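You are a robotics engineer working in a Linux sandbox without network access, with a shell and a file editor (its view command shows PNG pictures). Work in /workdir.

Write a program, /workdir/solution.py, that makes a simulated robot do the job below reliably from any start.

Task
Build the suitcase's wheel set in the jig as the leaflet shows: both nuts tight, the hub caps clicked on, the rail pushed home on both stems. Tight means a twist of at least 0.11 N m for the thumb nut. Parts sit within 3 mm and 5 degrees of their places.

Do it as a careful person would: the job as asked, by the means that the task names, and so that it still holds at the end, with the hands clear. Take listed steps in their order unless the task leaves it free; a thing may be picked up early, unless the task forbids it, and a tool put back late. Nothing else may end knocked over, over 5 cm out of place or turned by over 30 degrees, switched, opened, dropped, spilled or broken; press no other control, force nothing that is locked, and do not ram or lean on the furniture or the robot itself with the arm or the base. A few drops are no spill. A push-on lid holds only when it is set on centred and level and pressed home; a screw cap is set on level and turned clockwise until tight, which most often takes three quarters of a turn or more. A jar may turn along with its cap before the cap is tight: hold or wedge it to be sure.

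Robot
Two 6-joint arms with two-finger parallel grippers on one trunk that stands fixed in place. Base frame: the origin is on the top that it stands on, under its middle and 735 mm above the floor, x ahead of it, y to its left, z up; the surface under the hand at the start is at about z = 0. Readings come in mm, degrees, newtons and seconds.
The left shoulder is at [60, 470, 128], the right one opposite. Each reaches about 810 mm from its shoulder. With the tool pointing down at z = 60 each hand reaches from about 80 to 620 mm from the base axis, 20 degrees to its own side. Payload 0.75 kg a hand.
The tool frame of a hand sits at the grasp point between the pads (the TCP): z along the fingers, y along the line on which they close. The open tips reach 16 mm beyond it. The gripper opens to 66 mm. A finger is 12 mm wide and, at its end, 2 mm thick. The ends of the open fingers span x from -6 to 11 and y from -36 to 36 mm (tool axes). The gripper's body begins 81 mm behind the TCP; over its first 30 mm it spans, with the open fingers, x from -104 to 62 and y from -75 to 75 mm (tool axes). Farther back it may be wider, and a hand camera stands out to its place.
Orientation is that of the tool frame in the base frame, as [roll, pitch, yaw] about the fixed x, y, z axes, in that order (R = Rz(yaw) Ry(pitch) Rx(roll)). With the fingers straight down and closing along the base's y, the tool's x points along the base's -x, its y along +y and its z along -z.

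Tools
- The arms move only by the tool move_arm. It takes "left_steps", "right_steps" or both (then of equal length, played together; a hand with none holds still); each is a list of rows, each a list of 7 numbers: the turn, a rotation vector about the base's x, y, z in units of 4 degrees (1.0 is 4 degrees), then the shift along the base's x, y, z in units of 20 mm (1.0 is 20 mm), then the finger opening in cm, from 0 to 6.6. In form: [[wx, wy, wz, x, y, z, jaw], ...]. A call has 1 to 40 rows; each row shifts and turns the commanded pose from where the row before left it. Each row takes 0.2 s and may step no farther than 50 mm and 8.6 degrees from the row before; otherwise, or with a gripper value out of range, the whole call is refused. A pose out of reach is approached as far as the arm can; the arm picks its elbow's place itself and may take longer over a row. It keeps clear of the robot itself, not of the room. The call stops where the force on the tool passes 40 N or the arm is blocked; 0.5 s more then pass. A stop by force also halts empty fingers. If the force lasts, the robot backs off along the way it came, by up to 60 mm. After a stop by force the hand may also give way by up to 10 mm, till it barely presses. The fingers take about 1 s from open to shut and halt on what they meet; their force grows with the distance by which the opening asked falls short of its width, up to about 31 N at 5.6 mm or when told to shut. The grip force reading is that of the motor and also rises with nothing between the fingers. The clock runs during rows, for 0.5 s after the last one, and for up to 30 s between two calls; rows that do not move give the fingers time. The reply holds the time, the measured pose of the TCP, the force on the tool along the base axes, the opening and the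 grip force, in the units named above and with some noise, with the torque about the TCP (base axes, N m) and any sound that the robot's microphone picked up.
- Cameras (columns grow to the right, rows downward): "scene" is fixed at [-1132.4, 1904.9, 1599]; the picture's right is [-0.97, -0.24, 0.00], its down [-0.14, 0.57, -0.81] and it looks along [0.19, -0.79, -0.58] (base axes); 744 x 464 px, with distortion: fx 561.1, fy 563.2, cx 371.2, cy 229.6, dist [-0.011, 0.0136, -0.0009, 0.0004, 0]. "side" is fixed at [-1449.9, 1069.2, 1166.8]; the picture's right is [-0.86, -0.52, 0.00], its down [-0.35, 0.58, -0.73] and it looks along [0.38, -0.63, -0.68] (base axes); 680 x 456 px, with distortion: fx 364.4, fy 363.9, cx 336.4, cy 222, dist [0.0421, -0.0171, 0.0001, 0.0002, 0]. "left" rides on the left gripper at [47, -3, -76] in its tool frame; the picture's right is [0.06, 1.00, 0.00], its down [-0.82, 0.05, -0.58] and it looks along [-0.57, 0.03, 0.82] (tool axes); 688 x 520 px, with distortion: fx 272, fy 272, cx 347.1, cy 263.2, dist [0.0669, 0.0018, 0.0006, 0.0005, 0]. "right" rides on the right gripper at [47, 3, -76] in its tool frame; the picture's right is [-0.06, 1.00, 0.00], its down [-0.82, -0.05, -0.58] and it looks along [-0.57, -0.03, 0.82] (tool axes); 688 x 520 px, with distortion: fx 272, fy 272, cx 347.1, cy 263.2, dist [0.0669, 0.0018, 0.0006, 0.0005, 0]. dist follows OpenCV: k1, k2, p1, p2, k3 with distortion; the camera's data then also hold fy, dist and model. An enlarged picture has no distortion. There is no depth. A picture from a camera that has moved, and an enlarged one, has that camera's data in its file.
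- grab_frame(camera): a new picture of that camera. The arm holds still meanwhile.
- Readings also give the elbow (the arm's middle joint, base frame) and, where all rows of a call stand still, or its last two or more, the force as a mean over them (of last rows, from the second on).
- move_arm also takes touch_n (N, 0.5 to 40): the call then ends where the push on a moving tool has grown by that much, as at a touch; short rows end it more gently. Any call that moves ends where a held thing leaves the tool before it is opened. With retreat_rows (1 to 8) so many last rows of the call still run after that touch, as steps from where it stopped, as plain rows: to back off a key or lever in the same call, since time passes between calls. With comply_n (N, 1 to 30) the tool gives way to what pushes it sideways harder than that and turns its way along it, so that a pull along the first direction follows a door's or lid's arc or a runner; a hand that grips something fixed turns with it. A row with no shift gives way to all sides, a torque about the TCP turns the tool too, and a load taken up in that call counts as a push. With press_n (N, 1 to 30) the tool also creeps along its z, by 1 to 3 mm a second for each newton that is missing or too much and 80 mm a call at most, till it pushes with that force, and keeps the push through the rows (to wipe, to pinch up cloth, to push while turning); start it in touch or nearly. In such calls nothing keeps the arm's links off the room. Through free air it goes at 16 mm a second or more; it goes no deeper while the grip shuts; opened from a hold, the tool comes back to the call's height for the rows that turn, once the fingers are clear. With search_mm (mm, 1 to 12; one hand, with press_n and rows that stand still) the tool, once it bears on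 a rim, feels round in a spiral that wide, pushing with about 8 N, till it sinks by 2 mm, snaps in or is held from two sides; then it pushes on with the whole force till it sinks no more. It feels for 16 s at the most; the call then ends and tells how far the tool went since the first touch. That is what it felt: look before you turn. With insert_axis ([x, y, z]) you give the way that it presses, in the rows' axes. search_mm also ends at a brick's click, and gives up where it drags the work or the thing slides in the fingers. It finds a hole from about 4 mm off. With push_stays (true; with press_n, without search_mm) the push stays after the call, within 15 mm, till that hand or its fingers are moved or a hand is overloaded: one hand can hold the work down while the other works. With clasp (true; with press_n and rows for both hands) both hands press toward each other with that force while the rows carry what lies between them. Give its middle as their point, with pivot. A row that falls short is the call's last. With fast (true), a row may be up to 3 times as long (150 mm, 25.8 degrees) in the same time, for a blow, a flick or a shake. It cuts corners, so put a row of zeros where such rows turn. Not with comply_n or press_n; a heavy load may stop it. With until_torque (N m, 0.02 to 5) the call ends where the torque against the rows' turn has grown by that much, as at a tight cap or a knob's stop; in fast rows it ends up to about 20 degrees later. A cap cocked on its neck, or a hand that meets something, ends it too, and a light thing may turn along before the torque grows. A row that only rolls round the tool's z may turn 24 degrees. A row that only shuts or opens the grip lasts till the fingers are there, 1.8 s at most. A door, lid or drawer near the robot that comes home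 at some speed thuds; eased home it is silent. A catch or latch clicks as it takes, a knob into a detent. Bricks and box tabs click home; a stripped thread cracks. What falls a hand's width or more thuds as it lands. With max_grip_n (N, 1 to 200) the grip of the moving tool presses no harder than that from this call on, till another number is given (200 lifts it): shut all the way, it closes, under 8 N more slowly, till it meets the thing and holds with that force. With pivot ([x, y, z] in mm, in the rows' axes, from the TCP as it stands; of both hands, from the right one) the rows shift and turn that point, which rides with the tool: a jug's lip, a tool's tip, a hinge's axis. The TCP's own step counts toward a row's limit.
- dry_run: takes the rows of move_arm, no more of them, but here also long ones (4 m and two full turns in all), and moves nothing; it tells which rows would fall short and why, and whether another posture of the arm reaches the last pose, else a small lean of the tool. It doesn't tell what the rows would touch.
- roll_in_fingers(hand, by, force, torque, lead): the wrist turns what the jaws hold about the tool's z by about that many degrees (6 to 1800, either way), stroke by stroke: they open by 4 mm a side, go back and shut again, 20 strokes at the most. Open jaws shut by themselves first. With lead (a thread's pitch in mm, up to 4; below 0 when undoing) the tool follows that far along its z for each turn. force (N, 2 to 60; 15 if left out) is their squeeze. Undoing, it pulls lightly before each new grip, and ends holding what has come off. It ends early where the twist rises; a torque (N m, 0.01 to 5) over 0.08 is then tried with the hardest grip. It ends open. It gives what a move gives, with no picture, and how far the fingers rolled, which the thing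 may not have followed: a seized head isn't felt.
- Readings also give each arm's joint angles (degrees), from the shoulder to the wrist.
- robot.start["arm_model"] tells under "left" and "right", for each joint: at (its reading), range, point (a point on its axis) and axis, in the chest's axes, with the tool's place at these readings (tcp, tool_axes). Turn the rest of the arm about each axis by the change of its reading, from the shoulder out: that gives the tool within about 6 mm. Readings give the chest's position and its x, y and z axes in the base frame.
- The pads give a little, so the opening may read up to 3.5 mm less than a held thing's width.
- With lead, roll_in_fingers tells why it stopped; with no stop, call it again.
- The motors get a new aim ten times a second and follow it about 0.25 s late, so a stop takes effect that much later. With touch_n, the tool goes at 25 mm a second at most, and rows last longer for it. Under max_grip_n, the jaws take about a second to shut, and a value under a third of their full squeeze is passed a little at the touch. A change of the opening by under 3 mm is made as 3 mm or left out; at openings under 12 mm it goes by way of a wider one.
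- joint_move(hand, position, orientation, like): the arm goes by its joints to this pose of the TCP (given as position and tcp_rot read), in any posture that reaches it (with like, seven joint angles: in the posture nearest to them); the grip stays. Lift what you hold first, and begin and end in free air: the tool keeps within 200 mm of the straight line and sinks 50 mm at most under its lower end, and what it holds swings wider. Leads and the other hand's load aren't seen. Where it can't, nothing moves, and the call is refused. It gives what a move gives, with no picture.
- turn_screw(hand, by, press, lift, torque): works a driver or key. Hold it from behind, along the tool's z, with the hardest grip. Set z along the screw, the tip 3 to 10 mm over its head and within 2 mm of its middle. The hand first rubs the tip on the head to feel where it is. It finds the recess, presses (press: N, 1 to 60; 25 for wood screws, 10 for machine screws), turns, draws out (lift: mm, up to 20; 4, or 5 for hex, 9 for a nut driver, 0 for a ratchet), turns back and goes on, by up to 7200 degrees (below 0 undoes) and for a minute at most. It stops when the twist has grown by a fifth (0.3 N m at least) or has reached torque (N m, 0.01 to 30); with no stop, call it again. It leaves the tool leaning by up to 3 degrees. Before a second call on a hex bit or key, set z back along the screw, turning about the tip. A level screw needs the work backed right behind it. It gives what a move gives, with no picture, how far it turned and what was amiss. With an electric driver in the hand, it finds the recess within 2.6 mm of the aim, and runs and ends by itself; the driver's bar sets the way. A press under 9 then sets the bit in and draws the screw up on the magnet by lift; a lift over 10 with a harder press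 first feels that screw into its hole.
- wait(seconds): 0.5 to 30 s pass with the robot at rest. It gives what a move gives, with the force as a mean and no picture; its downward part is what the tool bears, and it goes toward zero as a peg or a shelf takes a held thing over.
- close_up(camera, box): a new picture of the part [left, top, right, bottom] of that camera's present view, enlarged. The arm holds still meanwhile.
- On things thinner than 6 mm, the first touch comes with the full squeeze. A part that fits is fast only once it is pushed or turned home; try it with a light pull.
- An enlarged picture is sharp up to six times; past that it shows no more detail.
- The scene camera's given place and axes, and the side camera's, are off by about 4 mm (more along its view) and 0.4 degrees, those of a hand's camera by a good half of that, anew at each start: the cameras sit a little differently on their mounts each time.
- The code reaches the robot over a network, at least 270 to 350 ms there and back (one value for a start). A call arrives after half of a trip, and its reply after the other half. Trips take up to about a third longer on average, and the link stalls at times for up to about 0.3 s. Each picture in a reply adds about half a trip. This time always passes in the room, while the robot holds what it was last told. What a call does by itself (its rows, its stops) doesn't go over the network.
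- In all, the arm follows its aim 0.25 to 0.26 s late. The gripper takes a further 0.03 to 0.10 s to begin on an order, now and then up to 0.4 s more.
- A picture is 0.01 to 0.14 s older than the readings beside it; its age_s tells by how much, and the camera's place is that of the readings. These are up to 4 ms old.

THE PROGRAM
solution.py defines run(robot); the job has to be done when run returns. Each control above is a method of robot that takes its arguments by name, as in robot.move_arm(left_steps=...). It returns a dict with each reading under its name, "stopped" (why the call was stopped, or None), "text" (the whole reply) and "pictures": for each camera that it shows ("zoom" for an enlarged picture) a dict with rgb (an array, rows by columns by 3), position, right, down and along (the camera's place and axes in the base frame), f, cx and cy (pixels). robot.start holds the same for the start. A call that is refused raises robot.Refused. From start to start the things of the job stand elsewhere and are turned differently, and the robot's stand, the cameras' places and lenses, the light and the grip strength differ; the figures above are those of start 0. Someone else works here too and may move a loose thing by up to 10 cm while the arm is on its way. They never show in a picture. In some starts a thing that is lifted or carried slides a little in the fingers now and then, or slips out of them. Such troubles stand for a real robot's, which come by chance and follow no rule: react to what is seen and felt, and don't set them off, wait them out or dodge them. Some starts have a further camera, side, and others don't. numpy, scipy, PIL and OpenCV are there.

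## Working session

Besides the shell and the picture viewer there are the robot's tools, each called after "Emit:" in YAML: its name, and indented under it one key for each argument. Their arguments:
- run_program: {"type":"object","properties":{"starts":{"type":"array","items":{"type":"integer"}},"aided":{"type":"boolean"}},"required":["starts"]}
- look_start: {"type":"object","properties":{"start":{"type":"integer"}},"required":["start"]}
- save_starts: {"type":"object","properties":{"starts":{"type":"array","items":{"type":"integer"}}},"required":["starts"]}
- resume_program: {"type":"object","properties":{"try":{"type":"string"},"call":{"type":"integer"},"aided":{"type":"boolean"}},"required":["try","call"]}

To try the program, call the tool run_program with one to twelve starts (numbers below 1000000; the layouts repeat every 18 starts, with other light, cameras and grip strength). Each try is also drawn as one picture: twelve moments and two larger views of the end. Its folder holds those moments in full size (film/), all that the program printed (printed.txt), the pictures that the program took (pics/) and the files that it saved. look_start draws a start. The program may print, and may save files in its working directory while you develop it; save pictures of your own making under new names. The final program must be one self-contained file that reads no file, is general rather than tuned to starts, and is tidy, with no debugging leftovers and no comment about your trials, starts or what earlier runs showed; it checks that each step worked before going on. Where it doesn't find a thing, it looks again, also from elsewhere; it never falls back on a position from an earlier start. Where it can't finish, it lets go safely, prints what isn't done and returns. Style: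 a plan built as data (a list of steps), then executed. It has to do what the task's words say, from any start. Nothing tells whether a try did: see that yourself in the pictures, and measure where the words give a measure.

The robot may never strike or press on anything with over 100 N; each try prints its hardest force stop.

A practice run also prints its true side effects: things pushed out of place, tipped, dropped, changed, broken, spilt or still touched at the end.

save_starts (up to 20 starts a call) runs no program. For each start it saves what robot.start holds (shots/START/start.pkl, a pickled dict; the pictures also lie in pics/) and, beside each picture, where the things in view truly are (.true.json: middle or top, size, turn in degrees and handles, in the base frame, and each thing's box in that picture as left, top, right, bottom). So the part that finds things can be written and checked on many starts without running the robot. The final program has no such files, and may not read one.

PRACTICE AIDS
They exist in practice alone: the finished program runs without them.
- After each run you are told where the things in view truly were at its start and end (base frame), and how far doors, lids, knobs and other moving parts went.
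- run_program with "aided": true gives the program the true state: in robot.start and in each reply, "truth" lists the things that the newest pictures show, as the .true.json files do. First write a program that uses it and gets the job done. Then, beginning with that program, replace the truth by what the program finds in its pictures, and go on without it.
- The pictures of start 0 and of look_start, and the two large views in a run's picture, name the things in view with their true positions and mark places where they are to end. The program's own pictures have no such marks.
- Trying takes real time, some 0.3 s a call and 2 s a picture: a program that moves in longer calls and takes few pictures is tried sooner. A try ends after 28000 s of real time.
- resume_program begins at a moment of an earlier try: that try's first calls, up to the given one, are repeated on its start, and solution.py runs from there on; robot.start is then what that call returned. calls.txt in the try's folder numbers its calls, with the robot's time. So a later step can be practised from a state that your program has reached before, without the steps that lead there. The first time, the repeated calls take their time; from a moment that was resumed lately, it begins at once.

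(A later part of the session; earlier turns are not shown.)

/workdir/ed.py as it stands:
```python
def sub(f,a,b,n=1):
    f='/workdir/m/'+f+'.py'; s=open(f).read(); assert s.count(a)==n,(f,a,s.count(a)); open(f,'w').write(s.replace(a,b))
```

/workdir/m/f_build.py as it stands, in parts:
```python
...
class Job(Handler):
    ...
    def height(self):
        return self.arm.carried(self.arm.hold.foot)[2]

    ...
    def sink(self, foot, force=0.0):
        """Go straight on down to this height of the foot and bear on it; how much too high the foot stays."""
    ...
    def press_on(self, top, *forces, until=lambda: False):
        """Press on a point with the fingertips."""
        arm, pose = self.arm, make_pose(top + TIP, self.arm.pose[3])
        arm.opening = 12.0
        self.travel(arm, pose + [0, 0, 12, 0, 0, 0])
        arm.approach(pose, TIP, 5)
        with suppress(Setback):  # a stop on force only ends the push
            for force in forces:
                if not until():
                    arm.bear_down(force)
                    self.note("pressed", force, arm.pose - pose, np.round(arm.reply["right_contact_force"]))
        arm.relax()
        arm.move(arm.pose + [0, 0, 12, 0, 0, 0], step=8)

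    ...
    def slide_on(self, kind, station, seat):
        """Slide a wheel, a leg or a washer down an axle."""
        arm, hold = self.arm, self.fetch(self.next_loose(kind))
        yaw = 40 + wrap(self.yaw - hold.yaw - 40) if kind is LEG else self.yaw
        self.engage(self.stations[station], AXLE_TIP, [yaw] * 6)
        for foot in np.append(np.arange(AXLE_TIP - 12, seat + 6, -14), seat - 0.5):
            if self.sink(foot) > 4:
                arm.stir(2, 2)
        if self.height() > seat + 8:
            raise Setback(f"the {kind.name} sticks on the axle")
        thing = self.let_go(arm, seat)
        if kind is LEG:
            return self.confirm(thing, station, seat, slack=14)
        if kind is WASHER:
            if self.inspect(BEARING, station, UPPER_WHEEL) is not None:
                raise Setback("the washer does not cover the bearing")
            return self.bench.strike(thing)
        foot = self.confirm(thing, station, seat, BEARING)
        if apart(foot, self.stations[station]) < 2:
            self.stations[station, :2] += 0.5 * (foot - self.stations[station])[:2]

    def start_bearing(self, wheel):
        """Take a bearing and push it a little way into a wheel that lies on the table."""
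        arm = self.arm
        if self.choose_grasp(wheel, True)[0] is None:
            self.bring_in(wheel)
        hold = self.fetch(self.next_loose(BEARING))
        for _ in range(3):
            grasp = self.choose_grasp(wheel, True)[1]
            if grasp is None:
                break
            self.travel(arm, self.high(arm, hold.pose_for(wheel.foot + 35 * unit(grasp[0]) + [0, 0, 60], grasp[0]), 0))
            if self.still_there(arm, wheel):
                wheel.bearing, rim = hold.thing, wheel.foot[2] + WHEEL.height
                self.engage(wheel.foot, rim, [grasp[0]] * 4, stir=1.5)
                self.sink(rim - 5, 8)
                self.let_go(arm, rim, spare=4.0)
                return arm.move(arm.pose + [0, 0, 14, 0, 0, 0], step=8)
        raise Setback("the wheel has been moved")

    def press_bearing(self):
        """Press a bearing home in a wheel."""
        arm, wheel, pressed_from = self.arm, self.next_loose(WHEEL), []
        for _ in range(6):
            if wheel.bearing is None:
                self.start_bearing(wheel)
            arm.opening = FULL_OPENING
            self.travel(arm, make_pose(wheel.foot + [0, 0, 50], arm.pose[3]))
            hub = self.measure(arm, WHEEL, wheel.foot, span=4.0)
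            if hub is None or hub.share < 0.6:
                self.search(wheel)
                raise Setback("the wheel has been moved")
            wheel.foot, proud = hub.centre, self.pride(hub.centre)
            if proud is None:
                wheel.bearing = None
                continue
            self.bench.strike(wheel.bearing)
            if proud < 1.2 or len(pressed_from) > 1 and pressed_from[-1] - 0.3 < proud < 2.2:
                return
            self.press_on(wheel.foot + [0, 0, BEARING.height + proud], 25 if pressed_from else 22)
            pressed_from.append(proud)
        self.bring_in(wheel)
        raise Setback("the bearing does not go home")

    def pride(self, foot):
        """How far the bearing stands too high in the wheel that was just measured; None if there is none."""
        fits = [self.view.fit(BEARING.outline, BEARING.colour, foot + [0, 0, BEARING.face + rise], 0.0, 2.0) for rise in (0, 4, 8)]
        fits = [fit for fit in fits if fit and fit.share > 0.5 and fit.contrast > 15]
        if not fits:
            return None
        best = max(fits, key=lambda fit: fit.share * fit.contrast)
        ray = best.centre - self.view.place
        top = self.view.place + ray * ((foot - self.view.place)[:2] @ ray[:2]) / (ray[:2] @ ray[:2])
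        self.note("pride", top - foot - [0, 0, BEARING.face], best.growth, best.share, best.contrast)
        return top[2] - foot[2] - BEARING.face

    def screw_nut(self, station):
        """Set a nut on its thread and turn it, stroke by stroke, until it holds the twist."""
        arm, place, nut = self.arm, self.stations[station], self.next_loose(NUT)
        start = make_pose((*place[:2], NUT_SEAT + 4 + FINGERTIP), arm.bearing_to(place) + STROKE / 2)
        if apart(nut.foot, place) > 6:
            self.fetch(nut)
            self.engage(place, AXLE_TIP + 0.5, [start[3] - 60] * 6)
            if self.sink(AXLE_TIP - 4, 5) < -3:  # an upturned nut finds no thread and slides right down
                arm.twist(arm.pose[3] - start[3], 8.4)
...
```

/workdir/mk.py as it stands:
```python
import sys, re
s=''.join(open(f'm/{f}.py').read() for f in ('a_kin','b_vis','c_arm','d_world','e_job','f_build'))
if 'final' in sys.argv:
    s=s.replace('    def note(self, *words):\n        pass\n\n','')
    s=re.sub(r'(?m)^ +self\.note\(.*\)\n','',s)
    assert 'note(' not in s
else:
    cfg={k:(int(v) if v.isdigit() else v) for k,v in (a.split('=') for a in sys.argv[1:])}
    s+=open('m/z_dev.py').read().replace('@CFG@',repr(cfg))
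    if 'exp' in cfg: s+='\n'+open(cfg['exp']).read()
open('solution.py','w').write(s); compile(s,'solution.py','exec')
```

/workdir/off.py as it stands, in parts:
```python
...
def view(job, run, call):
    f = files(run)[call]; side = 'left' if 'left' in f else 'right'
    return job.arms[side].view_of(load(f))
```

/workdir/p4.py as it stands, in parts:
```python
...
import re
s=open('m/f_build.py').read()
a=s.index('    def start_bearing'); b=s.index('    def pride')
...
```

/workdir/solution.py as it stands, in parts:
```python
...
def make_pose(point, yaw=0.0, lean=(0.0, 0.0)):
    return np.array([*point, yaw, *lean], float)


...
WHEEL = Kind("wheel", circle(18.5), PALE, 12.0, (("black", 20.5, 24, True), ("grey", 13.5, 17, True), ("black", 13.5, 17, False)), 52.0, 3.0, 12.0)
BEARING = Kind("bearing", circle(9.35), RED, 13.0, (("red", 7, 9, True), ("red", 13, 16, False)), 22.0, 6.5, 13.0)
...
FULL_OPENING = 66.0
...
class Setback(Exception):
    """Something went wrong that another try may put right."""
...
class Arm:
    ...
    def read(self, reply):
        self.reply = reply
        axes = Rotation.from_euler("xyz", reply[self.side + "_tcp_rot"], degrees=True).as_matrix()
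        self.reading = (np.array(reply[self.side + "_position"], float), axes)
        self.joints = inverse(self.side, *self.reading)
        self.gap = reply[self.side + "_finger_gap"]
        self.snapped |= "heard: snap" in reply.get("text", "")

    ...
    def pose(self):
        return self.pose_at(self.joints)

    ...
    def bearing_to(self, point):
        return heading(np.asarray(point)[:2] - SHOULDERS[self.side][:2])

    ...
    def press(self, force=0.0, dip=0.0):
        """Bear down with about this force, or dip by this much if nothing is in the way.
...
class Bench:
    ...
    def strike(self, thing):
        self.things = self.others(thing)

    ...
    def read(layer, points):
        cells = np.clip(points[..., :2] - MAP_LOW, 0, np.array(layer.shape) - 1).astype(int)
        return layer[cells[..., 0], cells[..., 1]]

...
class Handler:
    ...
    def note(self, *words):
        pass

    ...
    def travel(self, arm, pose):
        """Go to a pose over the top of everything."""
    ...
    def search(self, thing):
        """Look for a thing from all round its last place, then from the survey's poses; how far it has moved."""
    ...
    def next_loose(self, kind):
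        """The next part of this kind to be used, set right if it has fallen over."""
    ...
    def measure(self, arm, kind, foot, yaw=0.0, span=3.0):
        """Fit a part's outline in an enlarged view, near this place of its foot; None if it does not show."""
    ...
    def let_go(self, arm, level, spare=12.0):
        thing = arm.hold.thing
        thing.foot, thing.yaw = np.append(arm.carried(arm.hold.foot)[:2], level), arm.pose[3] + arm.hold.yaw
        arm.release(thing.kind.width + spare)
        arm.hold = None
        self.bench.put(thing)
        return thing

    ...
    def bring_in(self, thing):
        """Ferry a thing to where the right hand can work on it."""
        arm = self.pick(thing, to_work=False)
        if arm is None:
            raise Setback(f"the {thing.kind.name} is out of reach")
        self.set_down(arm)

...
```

```bash
cd /workdir && cat runs/062_start217/printed.txt | head -30; grep -n -i "stopped\|force" runs/062_start217/calls.txt | head -5; sed -n 615,650p runs/062_start217/calls.txt | cut -c1-200
```

```text
Setback in 'upper bearing 2': the right arm stopped short: stopped in row 6 (right hand): the force on the tool passed its limit at 40 N (the readings are from after the stop); the commanded pose is now the measured one.
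Setback in 'upper bearing 2': the wheel has been moved.
Setback in 'upper bearing 2': found the bearing on its rim instead.
Setback in 'upper bearing 2': the bearing on its rim is not in the fingers.
Setback in 'upper bearing 2': the bearing on its rim is not in the fingers.
Setback in 'upper bearing 2': the bearing on its rim is not in the fingers.
Setback in 'upper bearing 2': found the bearing instead.
Setback in 'upper bearing 2': found the bearing on its rim instead.
Setback in 'upper bearing 2': found the bearing instead.
Setback in 'upper bearing 2': found the bearing on its rim instead.
Stopped: found the bearing on its rim instead. Not done: upper bearing 2, upper wheel 2, washer 1, washer 2, thumb nut 1, thumb nut 2, hub cap 1, hub cap 2, rail behind the stems, rail home.
615 1070.2 s move_arm
616 1071.5 s move_arm
617 1072.9 s move_arm
618 1075.0 s move_arm
619 1083.3 s move_arm
620 1085.3 s move_arm
621 1087.3 s move_arm
622 1088.5 s move_arm
623 1089.1 s dry_run
624 1091.6 s move_arm
625 1092.7 s joint_move
626 1095.4 s move_arm
627 1097.4 s move_arm
628 1099.2 s move_arm
629 1100.2 s move_arm
630 1101.5 s move_arm
631 1102.8 s move_arm
632 1104.2 s move_arm
633 1105.7 s move_arm
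634 1107.9 s move_arm
635 1110.9 s move_arm
636 1111.2 s close_up
637 1113.5 s move_arm
638 1114.6 s joint_move
639 1118.7 s move_arm
640 1119.1 s grab_frame
641 1120.7 s move_arm
642 1123.3 s move_arm
643 1123.7 s close_up
644 1124.3 s dry_run
645 1124.6 s dry_run
646 1126.7 s move_arm
647 1131.1 s move_arm
648 1131.5 s grab_frame
649 1133.8 s move_arm
650 1134.9 s joint_move
```

```bash
cd /workdir && cat cs.sh; cat m/z_dev.py; ls runs | tail -15; ls runs/062_start217 | head
```

```text
#!/bin/bash
# cs.sh rundir from to : call pattern
awk -v a=$2 -v b=$3 '$1>=a && $1<=b {c=substr($NF,1,1); if (($1-a)%50==0) printf "\n%d ", $1; else if (($1-a)%10==0) printf " "; printf "%s", c}' runs/$1/calls.txt; echo


# ---- development wrapper (not part of the final program)
import pickle, os, re, traceback, json, time
cv2.setNumThreads(1)
np.set_printoptions(precision=2, suppress=True, linewidth=200)
CFG = @CFG@
class Proxy:
    def __init__(s, robot): s._r, s.n, s.start, s.Refused, s.t = robot, 0, robot.start, robot.Refused, 0; s.log = open('log.txt', 'w', buffering=1); s.job = None; s.odd = None; s.quiet = ()
    def __getattr__(s, name):
        if name.startswith('_'): raise AttributeError(name)
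        def call(**k):
            s.n += 1
            try: r = getattr(s._r, name)(**k)
            except s.Refused as e: print(f'  !{s.n} {name} refused {e}', file=s.log); raise
            s.t = r.get('t', s.t)
            for l in r.get('text', '').split('\n'):
                if name not in ('grab_frame', 'close_up') and l and not re.match(r'(t:|left_|right_|chest|(left|right) joints allow|stops so far|truth)', l): print(f'  #{s.n} {name}: {l[:330]}', file=s.log)
            if r.get('truth') and name == 'move_arm' and CFG.get('axles'):
                T = r['truth']; T = T.get('things', T) if isinstance(T, dict) else T
                print('    T', s.n, *[f"{t['name'].split()[-1]}{t['centre']}z{t['foot_top_z']}t{t['tilt']}".replace(' ', '') for t in T if 'centre' in t and t['name'].split()[-1] in ('axle', 'wheel') and apart(t['centre'], s.job.arm.pose) < 30], file=s.log)
            if r.get('truth') and name == 'close_up' and s.job:
                p = s.job.arm.pose; T = r['truth']; T = T.get('things', T) if isinstance(T, dict) else T
                print('    truth', *[f"{t['name'].split()[-1]}{[round(x) for x in t['centre']]}z{t['foot_top_z']}t{t['tilt']}".replace(' ', '') for t in T if 'centre' in t and t['name'].split()[-1] in KN and apart(t['centre'], p) < 60 and t['name'].split()[-1] not in s.quiet], file=s.log)
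            if r.get('truth') and name in ('grab_frame', 'close_up'):
                T = r['truth']; T = T.get('things', T) if isinstance(T, dict) else T
                odd = [f"{t['name'].split()[-1]}{[round(x) for x in t['centre']]}z{t['foot_top_z']}t{t['tilt']}".replace(' ', '') for t in T if 'centre' in t and t['name'].split()[-1] in KN and t['name'].split()[0] in ('wheel', 'suitcase', 'castor', 'thumb', 'hub') and t.get('tilt', 0) > 6]
                if odd and odd != s.odd: print(f'  TILTED {s.n}', *odd, file=s.log); s.odd = odd
            return r
        return call
def fmt(w):
    if isinstance(w, (tuple, list)): return '(' + ' '.join(fmt(x) for x in w) + ')'
    if isinstance(w, (float, np.floating)): return f'{w:.2f}'
    return re.sub(r'\s+', ' ', str(w))
Handler.note = lambda s, *w: print(f'{s.robot.n}', *map(fmt, w), file=s.robot.log)
_send = Arm.send
def send(s, commands, **o):
    before = s.joints.copy(); _send(s, commands, **o)
    print(s.side, s.robot.n, *np.round([*before, *s.joints, *s.sent, *s.ways, s.push[1]], 3), file=open('moves.txt', 'a'))
Arm.send = send
KN = {k.name: k for k in (*PARTS, STACK, *FALLEN, *UPTURNED.values())}
def save(job, i):
    st = dict(arms={s: {k: v for k, v in a.__dict__.items() if k not in ('robot', 'reply')} for s, a in job.arms.items()}, busy=job.busy and job.busy.side, n=job.robot.n, step=i)
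    def plain(v):
        if isinstance(v, Thing): return ('THING', id(v), {**plain(v.__dict__), 'kind': v.kind.name})
        if isinstance(v, Bench): return ('BENCH', plain(v.__dict__))
        if isinstance(v, dict): return {k: plain(x) for k, x in v.items()}
        if isinstance(v, list): return [plain(x) for x in v]
        if isinstance(v, np.ndarray) and v.size > 1e5: return v.astype(np.float16)
        return v
    st['job'] = plain({k: v for k, v in job.__dict__.items() if k not in ('robot', 'arms', 'arm', 'busy', 'view')})
    st['pics'] = {s: {**p, 'rgb': p['rgb'] * 0} for s, p in job.robot.start['pictures'].items() if s in job.arms}
    import gzip; pickle.dump(st, gzip.open(f'state{i}.pkl.gz', 'wb', 1))
def restore(job, f):
    import gzip; st = pickle.load(gzip.open(f)); memo = {}
    def live(v):
        if isinstance(v, tuple) and v and isinstance(v[0], str) and v[0] == 'THING': return memo.setdefault(v[1], Thing(**{**{k: x for k, x in live(v[2]).items() if k != 'fitted'}, 'kind': KN[v[2]['kind']]}))
        if isinstance(v, tuple) and v and isinstance(v[0], str) and v[0] == 'BENCH': b = Bench.__new__(Bench); b.__dict__.update(live(v[1])); return b
        if isinstance(v, dict): return {k: live(x) for k, x in v.items()}
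        if isinstance(v, list): return [live(x) for x in v]
        if isinstance(v, np.ndarray) and v.dtype == np.float16: return v.astype(np.float32)
        return v
    job.__dict__.update(live(st['job'])); job.busy = job.arms.get(st['busy']); job.robot.n = st['n']
    for s, a in job.arms.items(): a.__dict__.update(st['arms'][s])
    for a in job.arms.values(): a.sent = st['arms'][a.side].get('sent', a.command)
    job.robot.start = {**job.robot.start, 'pictures': st['pics']}
    if st['step'] == 1: job.stations = job.middle * [1, 1, 0] + POCKET_PLACES @ about(2, job.yaw).T
    if not any(t.kind is STACK for t in job.bench.things): job.bench.things += [Thing(STACK, p.copy()) for p in job.stations]
    if not hasattr(job.bench, 'cover'): job.bench.cover = job.bench.other * 0
    if 'played' not in st['arms']['right']:
        for a in job.arms.values(): a.played = 99; a.lags = Arm(job.robot, a.side).lags
    return st['step']
def run(robot):
    robot = Proxy(robot); first = 0
    if CFG.get('resume'): robot.start = robot._r.wait(seconds=0.5)
    job = robot.job = Job(robot)
    if CFG.get('resume'): first = restore(job, '/workdir/' + CFG['resume'])
    try:
        for i, (name, action, arguments) in list(enumerate(PLAN))[first:CFG.get('last')]:
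            if i:
                save(job, i)
            robot.quiet = ('axle',) * (i > 2)
            print(f'== {i} {name} (call {robot.n}, t {robot.t:.0f}, cpu {time.process_time():.0f})', file=robot.log)
            job.attempt(name, action, arguments)
        print('DONE'); print('DONE', file=robot.log); job.withdraw()
    except Exception as e:
        print('FAILED', i, name, repr(e)[:150]); print('FAILED', traceback.format_exc()[-700:], file=robot.log)
062_start218
062_start219
062_start220
062_start221
062_start222
062_start223
063_start221
064_start221
065_start221
066_start221
067_start221
068_start221
069_start221
070_start221
071_start221
calls.txt
film
film.png
pics
printed.txt
solution.py
```

```bash
cd /workdir && cat > /tmp/p1.py <<'EOF'
from ed import sub
sub('f_build', '''            raise Setback(f"the {kind.name} sticks on the axle")
''', '''            raise Setback(f"the {kind.name} sticks on the axle")
        if kind is WHEEL:
            arm.press(6)
''')
sub('f_build', '''                self.sink(rim - 5, 8)
                self.let_go(arm, rim, spare=4.0)
''', '''                with suppress(Setback):  # a stop on force only ends the push
                    self.sink(rim - 5, 8)
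                if self.height() > rim:
                    raise Setback("the bearing has come out of the wheel")
                self.let_go(arm, rim, spare=4.0)
''')
s = open('m/f_build.py').read()
a, b = s.index('    def press_bearing(self):'), s.index('    def screw_nut(self, station):')
s = s[:a] + '''    def press_bearing(self):
        """Press a bearing home in a wheel."""
        wheel, pressed_from = self.next_loose(WHEEL), []
        for _ in range(6):
            if wheel.bearing is None:
                self.start_bearing(wheel)
            proud = self.pride(wheel)
            if proud is None:
                wheel.bearing = None
                continue
            self.bench.strike(wheel.bearing)
            if proud < 1.2 or len(pressed_from) > 1 and pressed_from[-1] - 0.3 < proud < 2.2:
                return
            self.press_on(wheel.foot + [0, 0, BEARING.height + proud], 25 if pressed_from else 22)
            pressed_from.append(proud)
        self.bring_in(wheel)
        raise Setback("the bearing does not go home")

    def pride(self, wheel):
        """How far the bearing stands too high in a wheel; None if there is none in it."""
        arm, yaw, readings = self.arm, self.arm.pose[3], []
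        arm.opening = FULL_OPENING
        for turn in (0, np.copysign(60, arm.bearing_to(wheel.foot) - yaw)):  # glare can hide it from one side
            self.travel(arm, make_pose(wheel.foot + [0, 0, 50], yaw + turn))
            hub = self.measure(arm, WHEEL, wheel.foot, span=4.0)
            if hub is None or hub.share < 0.6:
                self.search(wheel)
                raise Setback("the wheel has been moved")
            wheel.foot, home = hub.centre, hub.centre + [0, 0, BEARING.face] - self.view.place
            for rise in (0, 4, 8):
                fit = self.view.fit(BEARING.outline, BEARING.colour, wheel.foot + [0, 0, BEARING.face + rise], 0.0, 2.0)
                if fit and fit.share > 0.35 and fit.contrast > 15:
                    ray = fit.centre - self.view.place
                    proud = ray[2] * (home[:2] @ ray[:2]) / (ray[:2] @ ray[:2]) - home[2]
                    self.note("pride", proud, fit.growth, fit.share, fit.contrast)
                    readings.append((fit.share > 0.5, fit.share * fit.contrast, proud))
            if any(clear for clear, *_ in readings):
                break
        return max(readings)[2] if readings else None

''' + s[b:]
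open('m/f_build.py', 'w').write(s)
EOF
cp /tmp/p1.py ./p1.py && python p1.py && rm p1.py && python mk.py final && cp solution.py final_v3.py && python -m pyflakes solution.py 2>/dev/null | head; wc -l solution.py
```

```text
1742 solution.py
```

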